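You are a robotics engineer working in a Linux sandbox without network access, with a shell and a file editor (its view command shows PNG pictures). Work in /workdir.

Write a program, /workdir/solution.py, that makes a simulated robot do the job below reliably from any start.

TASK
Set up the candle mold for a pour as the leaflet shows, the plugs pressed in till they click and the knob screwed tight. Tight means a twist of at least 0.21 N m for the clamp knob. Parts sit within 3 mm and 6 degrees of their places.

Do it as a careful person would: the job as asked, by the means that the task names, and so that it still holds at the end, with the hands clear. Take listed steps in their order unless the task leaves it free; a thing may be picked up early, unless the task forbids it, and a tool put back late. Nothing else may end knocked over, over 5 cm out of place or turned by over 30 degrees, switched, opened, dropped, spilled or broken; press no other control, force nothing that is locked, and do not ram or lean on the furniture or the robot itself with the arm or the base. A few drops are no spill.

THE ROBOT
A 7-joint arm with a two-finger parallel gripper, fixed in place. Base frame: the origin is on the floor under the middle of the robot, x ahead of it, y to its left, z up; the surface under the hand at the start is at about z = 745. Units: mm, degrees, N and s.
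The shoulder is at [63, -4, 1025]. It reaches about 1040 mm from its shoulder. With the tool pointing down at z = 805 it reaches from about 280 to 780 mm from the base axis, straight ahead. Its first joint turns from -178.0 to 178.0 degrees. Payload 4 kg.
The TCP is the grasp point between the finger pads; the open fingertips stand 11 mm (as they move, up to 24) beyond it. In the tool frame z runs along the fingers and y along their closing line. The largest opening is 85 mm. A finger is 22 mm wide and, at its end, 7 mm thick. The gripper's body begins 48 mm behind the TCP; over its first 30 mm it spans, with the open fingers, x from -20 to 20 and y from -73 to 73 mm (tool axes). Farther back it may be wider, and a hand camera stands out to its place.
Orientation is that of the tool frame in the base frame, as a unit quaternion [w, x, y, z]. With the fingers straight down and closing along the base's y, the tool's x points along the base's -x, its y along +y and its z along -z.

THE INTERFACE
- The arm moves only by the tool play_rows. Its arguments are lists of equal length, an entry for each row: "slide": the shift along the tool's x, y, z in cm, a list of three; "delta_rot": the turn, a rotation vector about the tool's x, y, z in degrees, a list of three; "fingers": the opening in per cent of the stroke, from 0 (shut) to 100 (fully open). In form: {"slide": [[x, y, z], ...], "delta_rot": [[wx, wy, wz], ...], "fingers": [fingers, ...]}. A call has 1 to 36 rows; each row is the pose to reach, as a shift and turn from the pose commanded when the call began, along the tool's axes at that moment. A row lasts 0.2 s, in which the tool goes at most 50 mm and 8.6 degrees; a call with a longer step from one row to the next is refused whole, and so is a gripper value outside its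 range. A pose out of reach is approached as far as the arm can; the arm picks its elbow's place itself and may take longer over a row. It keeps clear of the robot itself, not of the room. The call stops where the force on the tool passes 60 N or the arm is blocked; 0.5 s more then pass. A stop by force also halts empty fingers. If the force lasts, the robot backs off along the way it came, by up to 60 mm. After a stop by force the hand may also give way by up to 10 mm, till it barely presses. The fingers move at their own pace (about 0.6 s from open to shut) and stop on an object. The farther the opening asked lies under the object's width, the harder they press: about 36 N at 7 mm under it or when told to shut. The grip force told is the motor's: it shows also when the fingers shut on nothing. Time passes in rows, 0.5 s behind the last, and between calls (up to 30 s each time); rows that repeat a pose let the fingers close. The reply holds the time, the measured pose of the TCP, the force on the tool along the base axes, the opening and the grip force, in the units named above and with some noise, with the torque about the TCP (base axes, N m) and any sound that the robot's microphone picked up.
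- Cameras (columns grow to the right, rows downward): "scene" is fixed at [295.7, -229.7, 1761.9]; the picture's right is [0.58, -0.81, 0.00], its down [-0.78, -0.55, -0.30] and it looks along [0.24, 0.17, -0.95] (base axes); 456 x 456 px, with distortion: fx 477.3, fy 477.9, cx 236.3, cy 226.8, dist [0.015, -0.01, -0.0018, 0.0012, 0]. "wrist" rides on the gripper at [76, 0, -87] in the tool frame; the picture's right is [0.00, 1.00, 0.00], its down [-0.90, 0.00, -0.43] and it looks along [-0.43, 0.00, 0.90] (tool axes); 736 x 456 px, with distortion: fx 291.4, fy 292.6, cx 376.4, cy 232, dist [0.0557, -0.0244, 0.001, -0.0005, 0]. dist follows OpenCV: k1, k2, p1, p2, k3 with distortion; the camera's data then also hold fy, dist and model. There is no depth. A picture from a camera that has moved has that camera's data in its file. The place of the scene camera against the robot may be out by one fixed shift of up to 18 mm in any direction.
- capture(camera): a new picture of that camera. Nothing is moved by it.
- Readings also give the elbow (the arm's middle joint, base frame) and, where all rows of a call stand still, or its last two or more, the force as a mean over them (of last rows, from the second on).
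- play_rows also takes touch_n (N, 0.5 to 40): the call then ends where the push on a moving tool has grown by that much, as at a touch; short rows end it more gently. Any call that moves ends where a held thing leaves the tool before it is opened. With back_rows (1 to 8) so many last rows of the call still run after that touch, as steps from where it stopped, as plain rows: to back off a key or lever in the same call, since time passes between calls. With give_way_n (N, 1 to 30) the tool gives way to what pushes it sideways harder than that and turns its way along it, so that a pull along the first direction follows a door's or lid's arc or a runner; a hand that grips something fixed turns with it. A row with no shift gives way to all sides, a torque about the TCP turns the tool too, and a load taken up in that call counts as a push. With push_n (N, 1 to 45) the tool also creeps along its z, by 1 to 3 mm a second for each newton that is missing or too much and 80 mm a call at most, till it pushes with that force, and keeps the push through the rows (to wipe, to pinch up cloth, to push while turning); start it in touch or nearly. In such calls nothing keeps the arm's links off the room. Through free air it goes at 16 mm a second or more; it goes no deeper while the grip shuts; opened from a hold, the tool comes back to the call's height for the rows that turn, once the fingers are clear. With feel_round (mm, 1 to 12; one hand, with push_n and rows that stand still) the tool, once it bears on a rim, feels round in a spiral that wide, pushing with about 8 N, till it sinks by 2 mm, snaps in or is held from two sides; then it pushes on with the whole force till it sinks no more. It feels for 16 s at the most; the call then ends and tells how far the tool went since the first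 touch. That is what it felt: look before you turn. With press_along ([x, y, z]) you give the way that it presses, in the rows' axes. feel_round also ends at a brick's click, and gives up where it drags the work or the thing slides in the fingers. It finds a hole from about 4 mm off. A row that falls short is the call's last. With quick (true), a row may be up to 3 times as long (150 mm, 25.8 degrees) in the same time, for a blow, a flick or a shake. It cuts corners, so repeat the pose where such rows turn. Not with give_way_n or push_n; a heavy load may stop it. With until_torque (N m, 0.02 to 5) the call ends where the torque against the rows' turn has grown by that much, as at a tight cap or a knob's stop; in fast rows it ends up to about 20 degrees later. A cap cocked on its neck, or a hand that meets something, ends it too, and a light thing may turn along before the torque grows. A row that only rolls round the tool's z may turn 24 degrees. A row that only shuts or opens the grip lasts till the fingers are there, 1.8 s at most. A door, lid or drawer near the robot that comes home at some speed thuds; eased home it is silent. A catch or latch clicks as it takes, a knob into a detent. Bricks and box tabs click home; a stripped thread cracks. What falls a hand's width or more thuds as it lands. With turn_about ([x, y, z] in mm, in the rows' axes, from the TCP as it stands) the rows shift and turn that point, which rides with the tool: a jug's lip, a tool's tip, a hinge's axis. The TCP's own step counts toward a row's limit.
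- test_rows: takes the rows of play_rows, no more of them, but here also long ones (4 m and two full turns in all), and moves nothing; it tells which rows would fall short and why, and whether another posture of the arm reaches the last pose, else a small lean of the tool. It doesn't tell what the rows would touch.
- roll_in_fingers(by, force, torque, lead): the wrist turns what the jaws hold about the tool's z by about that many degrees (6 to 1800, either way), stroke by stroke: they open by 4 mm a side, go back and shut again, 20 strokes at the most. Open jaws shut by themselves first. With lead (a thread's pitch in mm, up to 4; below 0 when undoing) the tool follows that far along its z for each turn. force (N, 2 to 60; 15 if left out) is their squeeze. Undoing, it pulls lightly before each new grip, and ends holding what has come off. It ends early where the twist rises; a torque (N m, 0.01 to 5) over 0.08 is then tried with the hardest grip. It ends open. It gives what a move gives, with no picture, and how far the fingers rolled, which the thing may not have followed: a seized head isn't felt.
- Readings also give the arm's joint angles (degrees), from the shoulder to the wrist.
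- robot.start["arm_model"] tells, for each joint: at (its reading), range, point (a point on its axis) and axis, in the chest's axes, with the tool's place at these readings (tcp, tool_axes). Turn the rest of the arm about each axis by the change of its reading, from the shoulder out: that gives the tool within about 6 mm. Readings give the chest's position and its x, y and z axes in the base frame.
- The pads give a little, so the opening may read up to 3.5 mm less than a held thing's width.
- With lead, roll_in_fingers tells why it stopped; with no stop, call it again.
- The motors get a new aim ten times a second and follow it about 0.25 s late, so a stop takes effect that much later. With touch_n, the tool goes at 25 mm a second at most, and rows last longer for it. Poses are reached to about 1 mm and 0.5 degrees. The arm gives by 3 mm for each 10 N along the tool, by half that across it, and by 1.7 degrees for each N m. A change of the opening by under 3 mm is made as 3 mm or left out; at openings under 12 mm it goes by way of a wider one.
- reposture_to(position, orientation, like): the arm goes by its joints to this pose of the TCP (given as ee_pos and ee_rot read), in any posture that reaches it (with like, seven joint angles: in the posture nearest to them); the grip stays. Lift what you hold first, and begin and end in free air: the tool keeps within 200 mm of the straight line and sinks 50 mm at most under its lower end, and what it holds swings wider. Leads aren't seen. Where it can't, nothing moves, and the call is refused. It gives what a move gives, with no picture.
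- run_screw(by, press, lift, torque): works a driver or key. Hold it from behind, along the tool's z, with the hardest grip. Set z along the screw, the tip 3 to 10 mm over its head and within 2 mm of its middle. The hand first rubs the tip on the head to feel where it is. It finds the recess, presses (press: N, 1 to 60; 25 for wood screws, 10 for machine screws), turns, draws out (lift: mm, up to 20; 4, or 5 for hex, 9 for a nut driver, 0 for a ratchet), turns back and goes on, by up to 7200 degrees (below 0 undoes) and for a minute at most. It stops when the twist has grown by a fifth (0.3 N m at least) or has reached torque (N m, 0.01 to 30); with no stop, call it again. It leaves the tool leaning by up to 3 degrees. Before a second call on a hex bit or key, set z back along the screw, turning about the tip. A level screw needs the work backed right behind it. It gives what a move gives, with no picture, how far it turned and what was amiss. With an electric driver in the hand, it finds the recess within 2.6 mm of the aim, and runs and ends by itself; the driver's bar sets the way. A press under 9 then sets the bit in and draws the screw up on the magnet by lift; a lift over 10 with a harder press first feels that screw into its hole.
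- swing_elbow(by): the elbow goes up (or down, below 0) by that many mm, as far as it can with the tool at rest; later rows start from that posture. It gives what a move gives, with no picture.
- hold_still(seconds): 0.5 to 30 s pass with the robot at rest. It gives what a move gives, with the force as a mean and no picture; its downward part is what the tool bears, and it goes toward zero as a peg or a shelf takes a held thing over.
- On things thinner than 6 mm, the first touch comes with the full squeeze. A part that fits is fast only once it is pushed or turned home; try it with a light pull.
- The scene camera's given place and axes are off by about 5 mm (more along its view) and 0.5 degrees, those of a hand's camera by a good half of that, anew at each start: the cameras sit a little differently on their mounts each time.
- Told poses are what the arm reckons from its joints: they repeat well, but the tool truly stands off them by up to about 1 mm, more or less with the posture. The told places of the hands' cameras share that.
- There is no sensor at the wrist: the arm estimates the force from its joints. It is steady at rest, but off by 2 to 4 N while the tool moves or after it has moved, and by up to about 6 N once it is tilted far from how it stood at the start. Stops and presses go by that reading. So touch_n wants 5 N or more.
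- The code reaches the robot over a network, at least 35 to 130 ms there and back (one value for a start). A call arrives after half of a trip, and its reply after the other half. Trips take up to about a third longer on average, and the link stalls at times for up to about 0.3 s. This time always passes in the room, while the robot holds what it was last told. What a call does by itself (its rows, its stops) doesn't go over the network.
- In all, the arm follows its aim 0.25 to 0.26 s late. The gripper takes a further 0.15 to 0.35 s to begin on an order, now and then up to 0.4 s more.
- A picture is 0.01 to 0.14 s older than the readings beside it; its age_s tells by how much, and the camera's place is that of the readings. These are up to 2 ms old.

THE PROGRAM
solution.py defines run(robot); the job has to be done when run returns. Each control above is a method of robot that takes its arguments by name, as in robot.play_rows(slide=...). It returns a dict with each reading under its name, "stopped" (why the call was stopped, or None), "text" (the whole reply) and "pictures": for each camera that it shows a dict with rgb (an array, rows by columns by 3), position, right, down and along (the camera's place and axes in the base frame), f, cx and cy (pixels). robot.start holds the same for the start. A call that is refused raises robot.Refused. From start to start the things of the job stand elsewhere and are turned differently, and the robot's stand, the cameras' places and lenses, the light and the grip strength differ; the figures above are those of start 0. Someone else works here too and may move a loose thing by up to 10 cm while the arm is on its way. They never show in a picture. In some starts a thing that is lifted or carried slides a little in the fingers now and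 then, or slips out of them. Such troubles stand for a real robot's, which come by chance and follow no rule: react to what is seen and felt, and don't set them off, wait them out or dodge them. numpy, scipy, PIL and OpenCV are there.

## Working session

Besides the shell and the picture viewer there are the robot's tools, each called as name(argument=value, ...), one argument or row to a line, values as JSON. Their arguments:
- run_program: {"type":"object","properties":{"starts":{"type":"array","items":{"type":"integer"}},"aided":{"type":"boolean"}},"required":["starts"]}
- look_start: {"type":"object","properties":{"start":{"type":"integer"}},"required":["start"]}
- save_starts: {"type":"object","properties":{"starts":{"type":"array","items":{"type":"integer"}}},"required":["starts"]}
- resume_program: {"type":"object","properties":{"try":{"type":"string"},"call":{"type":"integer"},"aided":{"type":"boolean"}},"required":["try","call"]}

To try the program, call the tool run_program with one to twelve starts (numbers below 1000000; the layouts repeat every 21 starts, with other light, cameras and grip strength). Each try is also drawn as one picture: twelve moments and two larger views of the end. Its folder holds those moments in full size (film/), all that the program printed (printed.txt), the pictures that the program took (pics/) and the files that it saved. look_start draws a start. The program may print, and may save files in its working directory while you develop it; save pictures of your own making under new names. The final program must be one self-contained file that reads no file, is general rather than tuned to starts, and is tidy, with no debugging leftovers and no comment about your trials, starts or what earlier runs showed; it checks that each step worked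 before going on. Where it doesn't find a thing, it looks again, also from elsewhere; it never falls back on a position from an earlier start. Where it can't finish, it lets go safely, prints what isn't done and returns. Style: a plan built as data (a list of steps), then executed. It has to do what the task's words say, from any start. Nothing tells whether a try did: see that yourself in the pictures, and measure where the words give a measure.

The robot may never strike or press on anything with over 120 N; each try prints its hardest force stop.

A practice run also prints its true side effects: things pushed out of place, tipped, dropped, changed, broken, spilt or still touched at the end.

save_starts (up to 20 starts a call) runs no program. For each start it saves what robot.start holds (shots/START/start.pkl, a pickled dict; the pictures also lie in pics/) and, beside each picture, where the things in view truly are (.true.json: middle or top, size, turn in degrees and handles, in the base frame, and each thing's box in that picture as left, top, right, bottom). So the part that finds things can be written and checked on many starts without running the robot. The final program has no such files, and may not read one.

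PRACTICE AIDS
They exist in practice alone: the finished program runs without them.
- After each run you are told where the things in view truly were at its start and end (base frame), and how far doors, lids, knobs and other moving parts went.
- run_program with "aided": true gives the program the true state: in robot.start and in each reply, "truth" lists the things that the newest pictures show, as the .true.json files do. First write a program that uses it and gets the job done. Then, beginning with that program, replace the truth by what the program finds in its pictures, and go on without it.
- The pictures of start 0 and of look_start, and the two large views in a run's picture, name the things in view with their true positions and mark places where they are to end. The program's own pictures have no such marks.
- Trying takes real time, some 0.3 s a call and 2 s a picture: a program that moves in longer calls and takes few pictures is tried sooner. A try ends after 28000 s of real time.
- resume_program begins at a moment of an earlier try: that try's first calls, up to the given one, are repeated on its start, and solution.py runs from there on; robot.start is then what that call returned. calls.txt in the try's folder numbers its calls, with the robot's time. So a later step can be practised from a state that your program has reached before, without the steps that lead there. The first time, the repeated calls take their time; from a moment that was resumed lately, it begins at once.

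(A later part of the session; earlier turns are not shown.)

run_program(
  starts=[2001,2003,2005,2007,2009,2011,2016,2019],
)

```text
start 2001: the program ran to its end; ended at 1093 s after 516 calls; force stops 0; side effects: none; picture: runs/022_start2001/film.png
truly, at the start (base frame, mm): wick pin middle [760.0, 6.0, 797.0], turned -90.0 degrees; wide mold tube middle [750.0, 345.0, 789.0], turned -90.0 degrees; wide centering ring middle [563.0, 15.0, 762.0], turned -141.0 degrees; wick pin middle [760.0, -34.0, 797.0], turned -90.0 degrees; slim mold tube middle [777.0, 72.0, 789.0], turned 126.0 degrees; slim centering ring middle [749.0, 153.0, 762.0], turned 130.0 degrees; wick pin middle [760.0, -74.0, 797.0], turned -90.0 degrees; slim mold tube middle [429.0, 254.0, 780.0], turned 14.0 degrees; slim centering ring middle [528.0, -154.0, 759.0], turned -45.0 degrees; wick pin middle [760.0, -114.0, 797.0], turned -90.0 degrees; wide mold tube middle [784.0, 405.0, 789.0], turned 1.0 degrees; wide centering ring middle [645.0, -59.0, 762.0], turned -131.0 degrees; clamp cross middle [681.0, -255.0, 760.0], turned -144.0 degrees; wide mold plug middle [445.0, 113.0, 755.0], turned 57.0 degrees; slim mold plug middle [649.0, 377.0, 764.0], turned 13.0 degrees; slim mold plug middle [753.0, 285.0, 764.0], turned -167.0 degrees
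truly, at the end (base frame, mm): wick pin middle [669.0, 179.0, 816.0], turned -135.0 degrees; wide mold tube middle [592.0, 102.0, 807.0], turned -52.0 degrees; wide centering ring middle [591.0, 103.0, 844.0], turned -177.0 degrees; wick pin middle [592.0, 102.0, 816.0], turned -73.0 degrees; slim mold tube middle [669.0, 103.0, 807.0], turned 86.0 degrees; slim centering ring middle [591.0, 179.0, 844.0], turned 95.0 degrees; wick pin middle [592.0, 179.0, 816.0], turned -73.0 degrees; slim mold tube middle [592.0, 179.0, 807.0], turned -17.0 degrees; slim centering ring middle [669.0, 102.0, 844.0], turned 89.0 degrees; wick pin middle [669.0, 102.0, 816.0], turned -98.0 degrees; wide mold tube middle [669.0, 180.0, 807.0], turned -137.0 degrees; wide centering ring middle [670.0, 179.0, 844.0], turned -88.0 degrees; clamp cross middle [630.0, 140.0, 860.0], turned 0.0 degrees; wide mold plug middle [669.0, 179.0, 776.0], turned 33.0 degrees; slim mold plug middle [592.0, 179.0, 776.0], turned -16.0 degrees; slim mold plug middle [669.0, 102.0, 776.0], turned -149.0 degrees
step 5 (pin): the pin is not in the fingers
The mold is set up.

start 2003: the program ran to its end; ended at 937 s after 434 calls; force stops 0; side effects: none; picture: runs/022_start2003/film.png
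truly, at the start (base frame, mm): wick pin middle [710.0, 56.0, 797.0], turned -90.0 degrees; wide mold tube middle [700.0, 395.0, 789.0], turned -90.0 degrees; wide centering ring middle [504.0, 54.0, 762.0], turned -107.0 degrees; wick pin middle [710.0, 16.0, 797.0], turned -90.0 degrees; slim mold tube middle [634.0, 379.0, 789.0], turned 54.0 degrees; slim centering ring middle [629.0, 56.0, 762.0], turned -97.0 degrees; slim mold tube middle [581.0, 544.0, 789.0], turned 5.0 degrees; slim centering ring middle [498.0, -99.0, 762.0], turned -47.0 degrees; wick pin middle [710.0, -64.0, 797.0], turned -90.0 degrees; wide mold tube middle [741.0, 557.0, 789.0], turned -165.0 degrees; wide centering ring middle [615.0, -15.0, 762.0], turned -90.0 degrees; clamp cross middle [637.0, -108.0, 762.0], turned 7.0 degrees; wide mold plug middle [585.0, 463.0, 764.0], turned -109.0 degrees; slim mold plug middle [399.0, 441.0, 755.0], turned -121.0 degrees; slim mold plug middle [722.0, 149.0, 764.0], turned -177.0 degrees; wide mold plug middle [706.0, 254.0, 764.0], turned 140.0 degrees
truly, at the end (base frame, mm): wick pin middle [619.0, 229.0, 816.0], turned -75.0 degrees; wide mold tube middle [619.0, 229.0, 807.0], turned 138.0 degrees; wide centering ring middle [542.0, 152.0, 844.0], turned -90.0 degrees; wick pin middle [542.0, 152.0, 816.0], turned -75.0 degrees; slim mold tube middle [542.0, 229.0, 807.0], turned 19.0 degrees; slim centering ring middle [618.0, 152.0, 844.0], turned 0.0 degrees; wick pin middle [542.0, 229.0, 816.0], turned -100.0 degrees; slim mold tube middle [619.0, 152.0, 807.0], turned 51.0 degrees; slim centering ring middle [542.0, 228.0, 844.0], turned -89.0 degrees; wick pin middle [619.0, 152.0, 816.0], turned -90.0 degrees; wide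 mold tube middle [542.0, 151.0, 807.0], turned -79.0 degrees; wide centering ring middle [619.0, 229.0, 844.0], turned -89.0 degrees; clamp cross middle [580.0, 190.0, 860.0], turned 90.0 degrees; wide mold plug middle [542.0, 152.0, 776.0], turned -85.0 degrees; slim mold plug middle [542.0, 229.0, 776.0], turned -169.0 degrees; slim mold plug middle [619.0, 152.0, 776.0], turned 159.0 degrees
step 4 (slim plug): the slim plug is not in the fingers
The mold is set up.

start 2005: the program ran to its end; ended at 954 s after 464 calls; force stops 0; side effects: none; picture: runs/022_start2005/film.png
truly, at the start (base frame, mm): wick pin middle [710.0, 6.0, 797.0], turned -90.0 degrees; wide mold tube middle [700.0, 345.0, 789.0], turned -90.0 degrees; wide centering ring middle [411.0, 81.0, 753.0], turned 95.0 degrees; wick pin middle [710.0, -34.0, 797.0], turned -90.0 degrees; slim mold tube middle [663.0, 265.0, 789.0], turned 12.0 degrees; slim centering ring middle [726.0, 194.0, 762.0], turned 91.0 degrees; wick pin middle [710.0, -74.0, 797.0], turned -90.0 degrees; slim mold tube middle [396.0, 365.0, 780.0], turned 177.0 degrees; slim centering ring middle [486.0, -104.0, 762.0], turned -54.0 degrees; wick pin middle [710.0, -114.0, 797.0], turned -90.0 degrees; wide mold tube middle [811.0, 411.0, 768.0], turned 90.0 degrees; wide centering ring middle [654.0, -30.0, 762.0], turned -57.0 degrees; clamp cross middle [561.0, -202.0, 762.0], turned -17.0 degrees; wide mold plug middle [649.0, 457.0, 764.0], turned -68.0 degrees; slim mold plug middle [542.0, 441.0, 764.0], turned 153.0 degrees; slim mold plug middle [705.0, 97.0, 764.0], turned -26.0 degrees
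truly, at the end (base frame, mm): wick pin middle [619.0, 178.0, 816.0], turned -67.0 degrees; wide mold tube middle [619.0, 179.0, 807.0], turned 131.0 degrees; wide centering ring middle [542.0, 101.0, 844.0], turned -179.0 degrees; wick pin middle [542.0, 102.0, 816.0], turned -83.0 degrees; slim mold tube middle [619.0, 101.0, 807.0], turned -34.0 degrees; slim centering ring middle [618.0, 101.0, 844.0], turned 0.0 degrees; wick pin middle [542.0, 179.0, 816.0], turned -97.0 degrees; slim mold tube middle [541.0, 178.0, 807.0], turned 133.0 degrees; slim centering ring middle [541.0, 178.0, 844.0], turned -90.0 degrees; wick pin middle [619.0, 101.0, 816.0], turned -82.0 degrees; wide mold tube middle [542.0, 101.0, 807.0], turned -14.0 degrees; wide centering ring middle [619.0, 178.0, 844.0], turned -87.0 degrees; clamp cross middle [580.0, 140.0, 860.0], turned 0.0 degrees; wide mold plug middle [542.0, 102.0, 776.0], turned -6.0 degrees; slim mold plug middle [542.0, 179.0, 776.0], turned -170.0 degrees; slim mold plug middle [619.0, 102.0, 776.0], turned -49.0 degrees
The mold is set up.

start 2007: the program ran to its end; ended at 883 s after 428 calls; force stops 0; side effects: none; picture: runs/022_start2007/film.png
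truly, at the start (base frame, mm): wide mold tube middle [620.0, 292.0, 789.0], turned -149.0 degrees; wide centering ring middle [459.0, 68.0, 753.0], turned 1.0 degrees; slim mold tube middle [745.0, 137.0, 789.0], turned -84.0 degrees; slim centering ring middle [615.0, -45.0, 762.0], turned -90.0 degrees; wick pin middle [710.0, -124.0, 797.0], turned -90.0 degrees; slim mold tube middle [574.0, 437.0, 789.0], turned 142.0 degrees; slim centering ring middle [437.0, -67.0, 753.0], turned -169.0 degrees; wick pin middle [710.0, -164.0, 797.0], turned -90.0 degrees; wide mold tube middle [776.0, 504.0, 768.0], turned 148.0 degrees; wide centering ring middle [615.0, -115.0, 762.0], turned -90.0 degrees; clamp cross middle [624.0, -324.0, 758.0], turned 92.0 degrees; wide mold plug middle [511.0, 214.0, 764.0], turned -170.0 degrees; slim mold plug middle [499.0, 293.0, 764.0], turned 133.0 degrees; slim mold plug middle [716.0, 49.0, 764.0], turned -160.0 degrees; wide mold plug middle [646.0, 216.0, 764.0], turned -100.0 degrees; clamp knob middle [759.0, -214.0, 763.0], turned 160.0 degrees
truly, at the end (base frame, mm): wick pin middle [619.0, 129.0, 816.0], turned -83.0 degrees; wide mold tube middle [618.0, 128.0, 807.0], turned -109.0 degrees; wide centering ring middle [541.0, 52.0, 844.0], turned -1.0 degrees; wick pin middle [542.0, 52.0, 816.0], turned -76.0 degrees; slim mold tube middle [619.0, 52.0, 807.0], turned -115.0 degrees; slim centering ring middle [541.0, 129.0, 844.0], turned 0.0 degrees; wick pin middle [542.0, 129.0, 816.0], turned -76.0 degrees; slim mold tube middle [542.0, 129.0, 807.0], turned 104.0 degrees; slim centering ring middle [618.0, 52.0, 844.0], turned -180.0 degrees; wick pin middle [619.0, 52.0, 816.0], turned -68.0 degrees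; wide mold tube middle [542.0, 51.0, 807.0], turned 6.0 degrees; wide centering ring middle [618.0, 129.0, 844.0], turned 0.0 degrees; clamp cross middle [580.0, 90.0, 860.0], turned 180.0 degrees; wide mold plug middle [619.0, 129.0, 776.0], turned 165.0 degrees; slim mold plug middle [542.0, 129.0, 776.0], turned -173.0 degrees; slim mold plug middle [619.0, 52.0, 776.0], turned 174.0 degrees
The mold is set up.

start 2009: the program ran to its end; ended at 1092 s after 511 calls; force stops 0; side effects: none; picture: runs/022_start2009/film.png
truly, at the start (base frame, mm): wick pin middle [710.0, 106.0, 797.0], turned -90.0 degrees; wide mold tube middle [619.0, 448.0, 789.0], turned 116.0 degrees; wide centering ring middle [427.0, 253.0, 753.0], turned 111.0 degrees; wick pin middle [710.0, 66.0, 797.0], turned -90.0 degrees; slim mold tube middle [693.0, 145.0, 789.0], turned -97.0 degrees; slim centering ring middle [615.0, 105.0, 762.0], turned -90.0 degrees; wick pin middle [710.0, 26.0, 797.0], turned -90.0 degrees; slim mold tube middle [426.0, 458.0, 762.0], turned -93.0 degrees; slim centering ring middle [477.0, 28.0, 758.0], turned 107.0 degrees; wick pin middle [710.0, -14.0, 797.0], turned -90.0 degrees; wide mold tube middle [730.0, 535.0, 789.0], turned -34.0 degrees; wide centering ring middle [615.0, 35.0, 762.0], turned -90.0 degrees; clamp cross middle [592.0, -116.0, 762.0], turned 71.0 degrees; wide mold plug middle [610.0, 562.0, 764.0], turned 166.0 degrees; slim mold plug middle [511.0, 539.0, 764.0], turned -70.0 degrees; slim mold plug middle [739.0, 248.0, 764.0], turned -154.0 degrees
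truly, at the end (base frame, mm): wick pin middle [619.0, 202.0, 816.0], turned -29.0 degrees; wide mold tube middle [619.0, 279.0, 807.0], turned -36.0 degrees; wide centering ring middle [541.0, 201.0, 844.0], turned 91.0 degrees; wick pin middle [542.0, 279.0, 816.0], turned -143.0 degrees; slim mold tube middle [541.0, 279.0, 807.0], turned -111.0 degrees; slim centering ring middle [541.0, 278.0, 844.0], turned 180.0 degrees; wick pin middle [619.0, 279.0, 816.0], turned -112.0 degrees; slim mold tube middle [618.0, 202.0, 807.0], turned -137.0 degrees; slim centering ring middle [619.0, 202.0, 844.0], turned -1.0 degrees; wick pin middle [542.0, 201.0, 816.0], turned -75.0 degrees; wide mold tube middle [542.0, 202.0, 807.0], turned 92.0 degrees; wide centering ring middle [619.0, 279.0, 844.0], turned 3.0 degrees; clamp cross middle [580.0, 240.0, 860.0], turned 90.0 degrees; wide mold plug middle [542.0, 202.0, 776.0], turned 88.0 degrees; slim mold plug middle [619.0, 202.0, 776.0], turned 18.0 degrees; slim mold plug middle [542.0, 279.0, 776.0], turned 98.0 degrees
step 3 (slim plug): the slim plug is not in the fingers
The mold is set up.

start 2011: the program ran to its end; ended at 869 s after 408 calls; force stops 0; side effects: none; picture: runs/022_start2011/film.png
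truly, at the start (base frame, mm): wick pin middle [710.0, 56.0, 797.0], turned -90.0 degrees; wide mold tube middle [720.0, 384.0, 789.0], turned -103.0 degrees; wide centering ring middle [540.0, 55.0, 762.0], turned -90.0 degrees; wick pin middle [710.0, 16.0, 797.0], turned -90.0 degrees; slim mold tube middle [714.0, 321.0, 789.0], turned -170.0 degrees; slim centering ring middle [663.0, 54.0, 762.0], turned -89.0 degrees; wick pin middle [710.0, -24.0, 797.0], turned -90.0 degrees; slim mold tube middle [549.0, 460.0, 789.0], turned 76.0 degrees; slim centering ring middle [450.0, 28.0, 753.0], turned -93.0 degrees; wick pin middle [710.0, -64.0, 797.0], turned -90.0 degrees; wide mold tube middle [660.0, 495.0, 789.0], turned 62.0 degrees; wide centering ring middle [574.0, -18.0, 762.0], turned -7.0 degrees; clamp cross middle [559.0, -201.0, 761.0], turned 76.0 degrees; wide mold plug middle [428.0, 195.0, 755.0], turned 55.0 degrees; slim mold plug middle [479.0, 425.0, 762.0], turned -58.0 degrees; slim mold plug middle [630.0, 318.0, 764.0], turned 29.0 degrees
truly, at the end (base frame, mm): wick pin middle [619.0, 228.0, 816.0], turned -75.0 degrees; wide mold tube middle [619.0, 228.0, 807.0], turned 97.0 degrees; wide centering ring middle [542.0, 152.0, 844.0], turned 1.0 degrees; wick pin middle [542.0, 152.0, 816.0], turned -75.0 degrees; slim mold tube middle [619.0, 152.0, 807.0], turned 133.0 degrees; slim centering ring middle [542.0, 229.0, 844.0], turned -89.0 degrees; wick pin middle [542.0, 229.0, 816.0], turned -97.0 degrees; slim mold tube middle [541.0, 229.0, 807.0], turned 33.0 degrees; slim centering ring middle [619.0, 152.0, 844.0], turned -91.0 degrees; wick pin middle [619.0, 151.0, 816.0], turned -90.0 degrees; wide mold tube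 middle [542.0, 152.0, 807.0], turned 100.0 degrees; wide centering ring middle [618.0, 228.0, 844.0], turned 0.0 degrees; clamp cross middle [580.0, 190.0, 860.0], turned 177.0 degrees; wide mold plug middle [619.0, 229.0, 776.0], turned 21.0 degrees; slim mold plug middle [619.0, 152.0, 776.0], turned -58.0 degrees; slim mold plug middle [542.0, 229.0, 776.0], turned 4.0 degrees
The mold is set up.

start 2016: the program ran to its end; ended at 860 s after 399 calls; force stops 0; side effects: none; picture: runs/022_start2016/film.png
truly, at the start (base frame, mm): wick pin middle [710.0, -94.0, 797.0], turned -90.0 degrees; wide mold tube middle [645.0, 253.0, 789.0], turned -125.0 degrees; wide centering ring middle [416.0, 21.0, 753.0], turned 139.0 degrees; wick pin middle [710.0, -134.0, 797.0], turned -90.0 degrees; slim mold tube middle [659.0, -84.0, 789.0], turned -56.0 degrees; slim centering ring middle [704.0, 9.0, 762.0], turned -37.0 degrees; wick pin middle [710.0, -174.0, 797.0], turned -90.0 degrees; slim mold tube middle [585.0, 403.0, 789.0], turned 145.0 degrees; slim centering ring middle [545.0, -238.0, 762.0], turned 177.0 degrees; wick pin middle [710.0, -214.0, 797.0], turned -90.0 degrees; wide mold tube middle [687.0, 402.0, 789.0], turned -164.0 degrees; wide centering ring middle [615.0, -165.0, 762.0], turned -90.0 degrees; clamp cross middle [555.0, -342.0, 762.0], turned -42.0 degrees; wide mold plug middle [493.0, 325.0, 764.0], turned -75.0 degrees; slim mold plug middle [404.0, -63.0, 755.0], turned -119.0 degrees; slim mold plug middle [743.0, 151.0, 764.0], turned -79.0 degrees
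truly, at the end (base frame, mm): wick pin middle [619.0, 79.0, 816.0], turned -81.0 degrees; wide mold tube middle [619.0, 78.0, 807.0], turned -80.0 degrees; wide centering ring middle [541.0, 1.0, 844.0], turned 91.0 degrees; wick pin middle [542.0, 1.0, 816.0], turned -68.0 degrees; slim mold tube middle [542.0, 78.0, 807.0], turned -43.0 degrees; slim centering ring middle [619.0, 2.0, 844.0], turned 0.0 degrees; wick pin middle [542.0, 79.0, 816.0], turned -76.0 degrees; slim mold tube middle [619.0, 2.0, 807.0], turned 84.0 degrees; slim centering ring middle [542.0, 78.0, 844.0], turned -92.0 degrees; wick pin middle [619.0, 2.0, 816.0], turned -76.0 degrees; wide mold tube middle [541.0, 2.0, 807.0], turned -126.0 degrees; wide centering ring middle [619.0, 78.0, 844.0], turned -91.0 degrees; clamp cross middle [580.0, 40.0, 860.0], turned 89.0 degrees; wide mold plug middle [619.0, 79.0, 776.0], turned -117.0 degrees; slim mold plug middle [542.0, 79.0, 776.0], turned -20.0 degrees; slim mold plug middle [619.0, 2.0, 776.0], turned -3.0 degrees
The mold is set up.

start 2019: the program ran to its end; ended at 984 s after 477 calls; force stops 0; side effects: none; picture: runs/022_start2019/film.png
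truly, at the start (base frame, mm): wick pin middle [710.0, -44.0, 797.0], turned -90.0 degrees; wide mold tube middle [622.0, 301.0, 789.0], turned 113.0 degrees; wide centering ring middle [406.0, 49.0, 753.0], turned -123.0 degrees; wick pin middle [710.0, -84.0, 797.0], turned -90.0 degrees; slim mold tube middle [707.0, 315.0, 789.0], turned 124.0 degrees; slim centering ring middle [615.0, -45.0, 762.0], turned -90.0 degrees; wick pin middle [710.0, -124.0, 797.0], turned -90.0 degrees; slim mold tube middle [368.0, 131.0, 780.0], turned 50.0 degrees; slim centering ring middle [630.0, -280.0, 762.0], turned -177.0 degrees; wick pin middle [710.0, -164.0, 797.0], turned -90.0 degrees; wide mold tube middle [676.0, 436.0, 789.0], turned 159.0 degrees; wide centering ring middle [615.0, -115.0, 762.0], turned -90.0 degrees; clamp cross middle [525.0, -262.0, 762.0], turned -17.0 degrees; wide mold plug middle [469.0, 337.0, 760.0], turned -96.0 degrees; slim mold plug middle [605.0, 376.0, 764.0], turned 128.0 degrees; slim mold plug middle [719.0, 73.0, 764.0], turned 15.0 degrees
truly, at the end (base frame, mm): wick pin middle [619.0, 129.0, 816.0], turned -69.0 degrees; wide mold tube middle [619.0, 129.0, 807.0], turned 154.0 degrees; wide centering ring middle [542.0, 51.0, 844.0], turned -91.0 degrees; wick pin middle [542.0, 52.0, 816.0], turned -75.0 degrees; slim mold tube middle [542.0, 129.0, 807.0], turned 95.0 degrees; slim centering ring middle [619.0, 52.0, 844.0], turned 0.0 degrees; wick pin middle [542.0, 129.0, 816.0], turned -90.0 degrees; slim mold tube middle [619.0, 52.0, 807.0], turned 6.0 degrees; slim centering ring middle [542.0, 128.0, 844.0], turned 179.0 degrees; wick pin middle [619.0, 51.0, 816.0], turned -90.0 degrees; wide mold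 tube middle [541.0, 51.0, 807.0], turned -164.0 degrees; wide centering ring middle [619.0, 129.0, 844.0], turned 0.0 degrees; clamp cross middle [580.0, 90.0, 860.0], turned 0.0 degrees; wide mold plug middle [619.0, 129.0, 776.0], turned -133.0 degrees; slim mold plug middle [619.0, 52.0, 776.0], turned 52.0 degrees; slim mold plug middle [542.0, 129.0, 776.0], turned 46.0 degrees
The mold is set up.
```

```bash
cd /workdir; ls; ls src w | head -100; grep -n "for lift in" -A4 src/50_find.py; grep -n "put.raised(step.clear)" src/80_job.py; cat w/sub.py; cat w/b.sh; cat w/e.py
```

```text
pics
runs
shots
solution.py
src
src_012
src_018
start0
w
src:
00_head.py
10_geometry.py
20_shapes.py
30_camera.py
40_fit.py
50_find.py
55_survey.py
57_room.py
60_arm.py
70_plan.py
80_job.py

w:
a.py
at.sh
b.sh
c1.py
c2.py
c3.py
dev.py
e.py
e1.py
ev.py
ev.sh
explib.py
f.py
f1.py
g1.py
g2.py
geo.py
k1.py
k2.py
k3.py
k4.py
k5.py
lg.sh
lib.py
m.png
m0.png
m12.png
m18.png
m2.png
m6.png
mc.py
mc2.py
mem.py
mont.py
mount0.npy
o1.txt
o2.txt
p1.py
p2.py
p3.py
p4.py
p5.py
p6.py
p7.py
s0.png
seg.sh
stage1.py
stage2.py
stage3.py
stage4.py
sub.py
sum.sh
survey18.pkl
t1.py
tr.sh
v0.py
v1.py
v2.py
v3.py
v4.py
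v5.py
v6.py
v7.py
v8.py
w0.png
x1.py
366:            self.travel(put.raised(step.clear))
470:            self.expect(arm.move(put.raised(step.clear), 10.0))
def sub(f,a,b,n=1):
    import glob
    f=glob.glob(f'/workdir/src/{f}*')[0] if not f.endswith('.py') else f
    s=open(f).read(); assert s.count(a)>=1,(f,a); assert n!=1 or s.count(a)==1,(f,a,s.count(a)); open(f,'w').write(s.replace(a,b))

def between(f,a,b,new):
    import glob
    f=glob.glob(f'/workdir/src/{f}*')[0]; s=open(f).read(); i=s.index(a); j=s.index(b,i) if b else len(s); open(f,'w').write(s[:i]+new+s[j:])
#!/bin/bash
cd /workdir; cat src/*.py "$@" w/dev.py > solution.py
exec(open('/workdir/w/sub.py').read())
sub('50','''        yield [[posed(kind, spot, *way) for way in usual + others] for spot in spots]
''','''        on_post = room.base.p + UP * POST_HEIGHT
        yield [[posed(kind, spot, *way) for way in usual + others] for spot in spots + [on_post]]
''')
sub('80','''            self.expect(arm.move(put.raised(step.clear), 10.0))
''','''            self.expect(arm.move(Pose(put.p + UP * step.clear, arm.aim.R), 10.0))
''')
```

```bash
cd /workdir; cat w/sum.sh; bash w/sum.sh runs/022_* 2>&1 | head -150
```

```text
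#!/bin/bash
# one-line digest of each run
for r in "$@"; do r=${r#runs/}; L=/workdir/runs/$r/log.txt
echo "== $r snaps $(grep -c 'heard.*snap' $L) thuds $(grep -c 'heard.*thud' $L) askew: $(grep '^ askew' $L | awk '{printf "%s ",$2}')"
grep -h '^ turned\|TROUBLE\|UNWIND\|UNSEATED\|GONE\|^park\|Traceback' $L | cut -c1-110 | sed 's/  */ /g' | tr '\n' '|' | cut -c1-900; echo; grep '^ sits knob' $L | tail -1
done
== 022_start2001 snaps 4 thuds 0 askew: -1.0 0.0 0.0 0.0 
GONE wide tube [749.2 346.94 790.36] [0.12]|TROUBLE the pin is not in the fingers|GONE knob [ 799.25 -163.58 762.04] [0.24]|park cross [449.89 162.04 774.29]|park knob [668.42 -97.96 784.93]| turned 2163.0 the twist at the wrist rose to the torque asked for|

 sits knob 2 [0.86 0.56 0.92] 0.0 0.73
== 022_start2003 snaps 4 thuds 0 askew: 1.0 0.0 1.0 -1.0 
TROUBLE the slim plug is not in the fingers|park wide tube [543.12 424.1 811.23]|park wide tube [542.27 425.58 807.93]| turned 2193.0 the twist at the wrist rose to the torque asked for|

 sits knob 2 [0.89 0.37 0.84] 0.0 0.75
== 022_start2005 snaps 4 thuds 0 askew: 3.0 1.0 0.0 0.0 
park wide tube [519.29 -5.48 812.51]|park knob [ 658.63 -199.34 783.41]| turned 2192.0 the twist at the wrist rose to the torque asked for|

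 sits knob 2 [0.75 0.15 0.09] 0.0 0.76
== 022_start2007 snaps 4 thuds 0 askew: 0.0 -1.0 0.0 0.0 
park knob [ 618.77 -128.89 784.17]| turned 2189.0 the twist at the wrist rose to the torque asked for|

 sits knob 2 [1.1  0.04 1.3 ] 0.0 0.74
== 022_start2009 snaps 4 thuds 0 askew: 2.0 1.0 0.0 0.0 
park wide plug [539.28 357.2 784.58]|TROUBLE the slim plug is not in the fingers|park wide tube [441.53 135.89 803.44]|park slim tube [406.58 457.83 801.73]|park knob [ 697.79 -101.71 785.45]| turned 2182.0 the twist at the wrist rose to the torque asked for|

 sits knob 2 [ 0.88 -0.05  0.14] 0.0 0.76
== 022_start2011 snaps 4 thuds 0 askew: 0.0 1.0 1.0 -1.0 
 turned 2140.0 the twist at the wrist rose to the torque asked for|

 sits knob 2 [0.44 0.52 0.07] 0.0 0.74
== 022_start2016 snaps 4 thuds 0 askew: -1.0 1.0 -2.0 0.0 
 turned 2146.0 the twist at the wrist rose to the torque asked for|

 sits knob 2 [0.78 0.58 0.12] 0.0 0.69
== 022_start2019 snaps 4 thuds 0 askew: 4.0 0.0 -1.0 0.0 0.0 
park knob [ 619.45 -108.13 784.96]| turned 2154.0 the twist at the wrist rose to the torque asked for|UNWIND|

 sits knob 2 [0.62 0.3  0.2 ] 0.0 0.77
```

```bash
cd /workdir; cat src/00_head.py src/10_geometry.py src/20_shapes.py src/30_camera.py
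```

```text
"""Sets up the candle mold as its leaflet shows: plugs, wick pins, tubes, centering rings,
clamp cross, clamp knob.

Everything is found with the wrist camera, by fitting models of the parts to edges in its
pictures. Units are mm, degrees and N, in the robot's base frame.
"""
import itertools
from dataclasses import dataclass, field

import cv2
import numpy as np
from scipy import ndimage
from scipy.optimize import least_squares
from scipy.spatial.transform import Rotation

# ---------------------------------------------------------------- geometry

UP = np.array([0.0, 0.0, 1.0])


def vec(*values):
    return np.array(values, float)


def norm(v):
    return float(np.linalg.norm(v))


def unit(v):
    v = np.asarray(v, float)
    return v / np.maximum(np.linalg.norm(v, axis=-1, keepdims=True), 1e-9)


def wrap(angle, period=360.0):
    return (angle + period / 2) % period - period / 2


def bearing(v):
    """Compass angle of a vector's horizontal part, in degrees."""
    return float(np.degrees(np.arctan2(v[1], v[0])))


def compass(angle):
    return vec(np.cos(np.radians(angle)), np.sin(np.radians(angle)), 0)


def angle_between(a, b):
    return float(np.degrees(np.arccos(np.clip(unit(a) @ unit(b), -1, 1))))


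def turn(axis, degrees):
    return Rotation.from_rotvec(unit(axis) * np.radians(degrees)).as_matrix()


def turn_vector(matrix):
    return Rotation.from_matrix(matrix).as_rotvec(degrees=True)


def from_turn_vector(degrees):
    return Rotation.from_rotvec(degrees, degrees=True).as_matrix()


def swing(a, b):
    """The shortest rotation that takes direction a to direction b."""
    axis = np.cross(unit(a), unit(b))
    if norm(axis) < 1e-9:
        axis = np.cross(a, vec(0.6, 0.8, 0.0) if abs(a[2]) > 0.5 else UP)
    return turn(axis, angle_between(a, b))


class Pose:
    """A rigid frame: origin p and axes R (as columns)."""

    def __init__(self, p, R=None):
        self.p = np.array(p, float)
        self.R = np.eye(3) if R is None else np.array(R, float)

    def __mul__(self, other):
        return Pose(self.p + self.R @ other.p, self.R @ other.R)

    def inverse(self):
        return Pose(-self.R.T @ self.p, self.R.T)

    def to_world(self, points):
        return np.asarray(points, float) @ self.R.T + self.p

    def to_local(self, points):
        return (np.asarray(points, float) - self.p) @ self.R

    def shifted(self, shift):
        return Pose(self.p + shift, self.R)

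    def raised(self, height):
        return self.shifted(UP * height)

    @property
    def axis(self):
        return self.R[:, 2]

    @property
    def tilt(self):
        return angle_between(self.axis, UP)

    @property
    def yaw(self):
        return bearing(swing(self.axis, UP) @ self.R[:, 0])


def spun(pose, degrees):
    return Pose(pose.p, pose.R @ turn(UP, degrees))


def backed(tool, distance):
    return tool.shifted(-tool.axis * distance)


# ---------------------------------------------------------------- the kit

TABLE_FRONT = 270.0
TABLE_Z = 745.0
MAT_Z = 754.0


def circle(radius, z, count=48, centre=(0.0, 0.0)):
    a = np.linspace(0, 2 * np.pi, count, endpoint=False)
    return np.c_[centre[0] + radius * np.cos(a), centre[1] + radius * np.sin(a), np.full(count, z)]


def lathe(*profile, centre=(0.0, 0.0)):
    """Corner points of a convex round solid, from (radius, height) pairs."""
    return np.vstack([circle(r, z, centre=centre) for r, z in profile])


def cuboid(xs, ys, zs):
    return np.array(list(itertools.product(xs, ys, zs)), float)


@dataclass(frozen=True)
class Mark:
    """A circle on a flat face that shows as an edge in brightness."""
    radius: float
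    z: float
    facing: int           # +1 on the top face, -1 on the underside
    outward: int          # +1 brighter outside, -1 darker outside


@dataclass(eq=False)
class Kind:
    """A sort of part. Its frame lies in the middle of its underside, with z along its axis."""
    family: str
    size: str
    count: int
    colour: str
    radius: float
    height: float
    solids: list                # convex pieces, as corner points
    marks: list
    grip_radius: float          # of the cylinder that the fingers take
    grip_floor: float           # the fingertips stay above this height
    most_pitch: float           # how far the tool may lean against its axis while fitting it
    period: float = 0.0         # degrees after which it looks the same; 0 if it is round
    two_ended: bool = False
    soft: bool = False          # whether the grip squashes it
    sunk: float = 0.0           # how much of its foot is out of sight where it stands
    likely: float = 0.4         # the agreement with the views at which it may be there,
    passable: float = 0.44      # which a close look has to reach,
    sure: float = 0.62          # and at which it is there

    @property
    def name(self):
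        return f"{self.size} {self.family}".strip()

    @property
    def hover(self):
        """How far the hand stands back from its grasp to look."""
        return self.height - self.grip_floor + 32

    def middle(self, pose):
        return pose.p + pose.axis * self.height / 2


def plug_kind(size, colour, r):
    flange, boss = lathe((r + 3.8, 0), (r + 4.6, 1), (r + 4.6, 6)), lathe((r, 6), (r, 17.7), (r - 2.3, 20))
    marks = [Mark(4.6, 20, 1, 1), Mark(r - 2.3, 20, 1, -1)]
    return Kind("plug", size, 2, colour, r + 4.6, 20.0, [flange, boss], marks,
                grip_radius=r, grip_floor=7.0, most_pitch=10, soft=True)


def ring_kind(size, colour, r):
    rim, spigot = lathe((r + 3.85, 5.3), (r + 3.85, 16)), lathe((r - 2, 0), (r, 2.5), (r, 5.3))
    marks = [Mark(r - 3.1, 16, 1, 1), Mark(7.35, 16, 1, -1), Mark(2.1, 16, 1, 1), Mark(r - 3.1, 0, -1, 1)]
    return Kind("ring", size, 2, colour, r + 3.85, 16.0, [rim, spigot], marks,
                grip_radius=r + 3.85, grip_floor=7.0, most_pitch=25, period=90)


def tube_kind(size, r):
    marks = [Mark(radius, z, facing, outward) for z, facing in ((70, 1), (0, -1))
             for radius, outward in ((r + 0.75, 1), (r + 3.15, -1))]
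    return Kind("tube", size, 2, "metal", r + 3.1, 70.0, [lathe((r + 3.1, 0), (r + 3.1, 70))], marks,
                grip_radius=r + 3.1, grip_floor=42.0, most_pitch=30, two_ended=True, sure=0.55)


def cross_kind(arm):
    ends = [lathe((8.7, 0), (8.7, 4.5), centre=arm * compass(a)[:2]) for a in (0, 90, 180, 270)]
    span = np.linspace(-arm, arm, 13)
    bars = [cuboid(span, (-4.6, 4.6), (0, 4.5)), cuboid((-4.6, 4.6), span, (0, 4.5))]
    return Kind("cross", "", 1, "red", arm + 8.7, 16.0, [lathe((11.9, 0), (11.9, 16))] + bars + ends,
                [Mark(4.5, 16, 1, 1)], grip_radius=11.9, grip_floor=5.5, most_pitch=20, period=90)


# The mold base. Its frame lies on the plate, at the post; the wide sockets are on its x axis.
SOCKET_OFFSET = 54.45
SOCKETS = [("wide", vec(SOCKET_OFFSET, 0, 0)), ("wide", vec(-SOCKET_OFFSET, 0, 0)),
           ("slim", vec(0, SOCKET_OFFSET, 0)), ("slim", vec(0, -SOCKET_OFFSET, 0))]
SOCKET_RADIUS = {"wide": 28.0, "slim": 21.95}
SOCKET_HEIGHT = 3.6
PLATE_Z = MAT_Z + 12
PLATE_HALF = 76.0
POST_HEIGHT = 116.0
PIN_SEAT = 6.5
HOLDER_HEIGHT = 20.0

PLUGS = {"wide": plug_kind("wide", "orange", 20.4), "slim": plug_kind("slim", "blue", 14.4)}
RINGS = {"wide": ring_kind("wide", "orange", 20.4), "slim": ring_kind("slim", "blue", 14.4)}
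TUBES = {"wide": tube_kind("wide", 20.4), "slim": tube_kind("slim", 14.4)}
PIN = Kind("pin", "", 4, "brass", 2.0, 87.0, [lathe((1, 0), (1.9, 2), (1.9, 85), (1, 87))], [],
           grip_radius=2.0, grip_floor=62.0, most_pitch=60, two_ended=True, sunk=16.0,
           likely=0.5, passable=0.61, sure=0.72)
CROSS = cross_kind(SOCKET_OFFSET)
KNOB = Kind("knob", "", 1, "black", 16.0, 18.0, [lathe((15, 4.4), (16, 5.4), (16, 16.5), (14.6, 18)), lathe((8, 0), (8, 5))],
            [Mark(4.2, 18, 1, 1)], grip_radius=16.0, grip_floor=6.0, most_pitch=0)
KINDS = [*PLUGS.values(), *RINGS.values(), CROSS, *TUBES.values(), PIN, KNOB]


# ---------------------------------------------------------------- the hand and its camera

CAMERA = Pose(vec(76.4, 0, -86.6), turn(vec(0, 1, 0), -25.45) @ turn(UP, 90))


def fingertip_reach(opening):
    """How far the fingertips stand beyond the TCP at an opening."""
    return float(np.interp(opening, (0, 21, 32, 42.4, 54, 64.5, 75, 85.3),
                           (24, 24, 23.3, 22.1, 20.2, 17.8, 14.8, 11.1)))


def finger_boxes(opening):
    """The fingers as boxes (low corner, high corner) in the tool frame."""
    tip, y = fingertip_reach(opening), opening / 2
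    left = [((-11, y, tip - 15), (11, y + 8, tip)),
            ((-11, y, tip - 38), (11, y + 15, tip - 15)),
            ((-14, y, tip - 56), (14, y + 26, tip - 38)),
            ((-20, max(y - 20, 8), -80), (20, min(y + 48, 73), tip - 52))]
    right = [((lo[0], -hi[1], lo[2]), (hi[0], -lo[1], hi[2])) for lo, hi in left]
    return left + right


HAND_BOXES = [((-20, -40, -100), (20, 40, -48)),       # palm
              ((-58, -22, -112), (-20, 22, -62)),      # box behind the palm
              ((40, -20, -128), (108, 20, -76)),       # camera
              ((40, -48, -185), (92, 48, -125)),       # the arm's own camera housing
              ((-47, -32, -350), (47, 32, -92)),       # wrist
              ((-32, -47, -350), (32, 47, -92))]


def ramp(x, low, high):
    return np.clip((x - low) / (high - low), 0, 1)


class View:
    """A picture of the wrist camera, with the place that it was taken from."""

    def __init__(self, picture, tool, opening, mount):
        self.rgb = picture["rgb"]
        self.tool, self.opening = tool, opening
        self.focal = vec(picture["f"], picture.get("fy", picture["f"]))
        self.centre = vec(picture["cx"], picture["cy"])
        self.dist = np.array(picture.get("dist", np.zeros(5)), float)
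        self.maps = {}
        self.remount(mount)

    def remount(self, mount):
        self.pose = self.tool * mount
        self.maps.pop("free", None)

    def project(self, points, pose=None):
        q = (pose or self.pose).to_local(points).astype(np.float32 if np.ndim(points) > 2 else float)
        x, y = (q[..., i] / np.maximum(q[..., 2], 1.0) for i in (0, 1))
        k1, k2, p1, p2, k3 = self.dist.tolist()
        r2 = np.minimum(x * x + y * y, 2.8)
        k = 1 + r2 * (k1 + r2 * (k2 + r2 * k3))
        return self.centre + self.focal * np.stack([x * k + 2 * p1 * x * y + p2 * (r2 + 2 * x * x),
                                                    y * k + 2 * p2 * x * y + p1 * (r2 + 2 * y * y)], -1)

    def ray(self, pixel):
        plain = cv2.undistortPoints(((pixel - self.centre) / self.focal).reshape(-1, 1, 2), np.eye(3), self.dist)
        return unit(np.insert(plain.reshape(pixel.shape), 2, 1.0, -1) @ self.pose.R.T)

    def at_height(self, pixel, z):
        ray = self.ray(pixel)
        return self.pose.p + ray * (z - self.pose.p[2]) / min(ray[2], -1e-3)

    def scale(self, point):
        """Pixels per mm at a point."""
        return self.focal[0] / max(self.pose.to_local(point)[2], 1.0)

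    def sample(self, name, pixels):
        """The values of one of the picture's maps at the pixels."""
        u, v = (np.atleast_2d(pixels[..., i]).astype(np.float32) for i in (0, 1))
        image = self.map(name)
        border = cv2.BORDER_CONSTANT if name == "free" else cv2.BORDER_REPLICATE
        values = cv2.remap(image, u, v, cv2.INTER_LINEAR, borderMode=border)
        return values.reshape(pixels.shape[:-1] + image.shape[2:]) / np.float32(255)

    def sees(self, points):
        return self.sample("free", self.project(points)) > 0.99

    def map(self, name):
        """The smoothed picture ("rgb"), its brightness ("light"), what the hand leaves "free", or
        the share of a colour; in steps of 1/255."""
        if name not in self.maps:
            self.maps[name] = np.round(255 * self.make_map(name)).astype(np.uint16 if name in ("rgb", "light") else np.uint8)
        return self.maps[name]

    def make_map(self, name):
        if name == "free":
            return self.free_of_hand()
        rgb = self.rgb.astype(np.float32)
        if name in ("rgb", "light"):
            return cv2.GaussianBlur(rgb if name == "rgb" else rgb.mean(2), (0, 0), 0.6)
        hue, saturation, value = cv2.split(cv2.cvtColor(cv2.GaussianBlur(rgb, (0, 0), 0.8), cv2.COLOR_RGB2HSV))
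        if name == "black":
            r, g, _ = cv2.split(cv2.GaussianBlur(rgb, (0, 0), 1.0))
            level = float(np.clip(np.percentile(value, 60), 100, 140))
            return (ramp(value, 0.72 * level, 0.55 * level) * ramp(saturation, 0.45, 0.3)
                    * ramp((g - r) / (g + 20), 0.13, 0.05))
        middle, width, pale = {"orange": (24, 13, 0.42), "blue": (218, 20, 0.40), "red": (356, 16, 0.28),
                               "brass": (52, 22, 0.36), "green": (172, 30, 0.17)}[name]
        return (ramp(abs(wrap(hue - middle)), width + 5, width - 5) * ramp(saturation, pale - 0.1, pale + 0.1)
                * ramp(value * saturation, 6, 14))

    def free_of_hand(self):
        """1 where the picture shows the room, 0 where it shows the gripper or its own border."""
        free = np.zeros(self.rgb.shape[:2], np.uint8)
        free[3:-3, 3:-3] = 1
        for lo, hi in finger_boxes(self.opening) + finger_boxes(self.opening + 4)[::4] + HAND_BOXES[:1]:
            corners = cuboid((lo[0], hi[0]), (lo[1], hi[1]), (max(lo[2], -70), hi[2]))
            pixels = self.project(self.tool.to_world(corners))
            cv2.fillConvexPoly(free, cv2.convexHull(np.round(pixels).astype(np.int32)), 0)
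        return cv2.erode(free, np.ones((5, 5), np.uint8))
```

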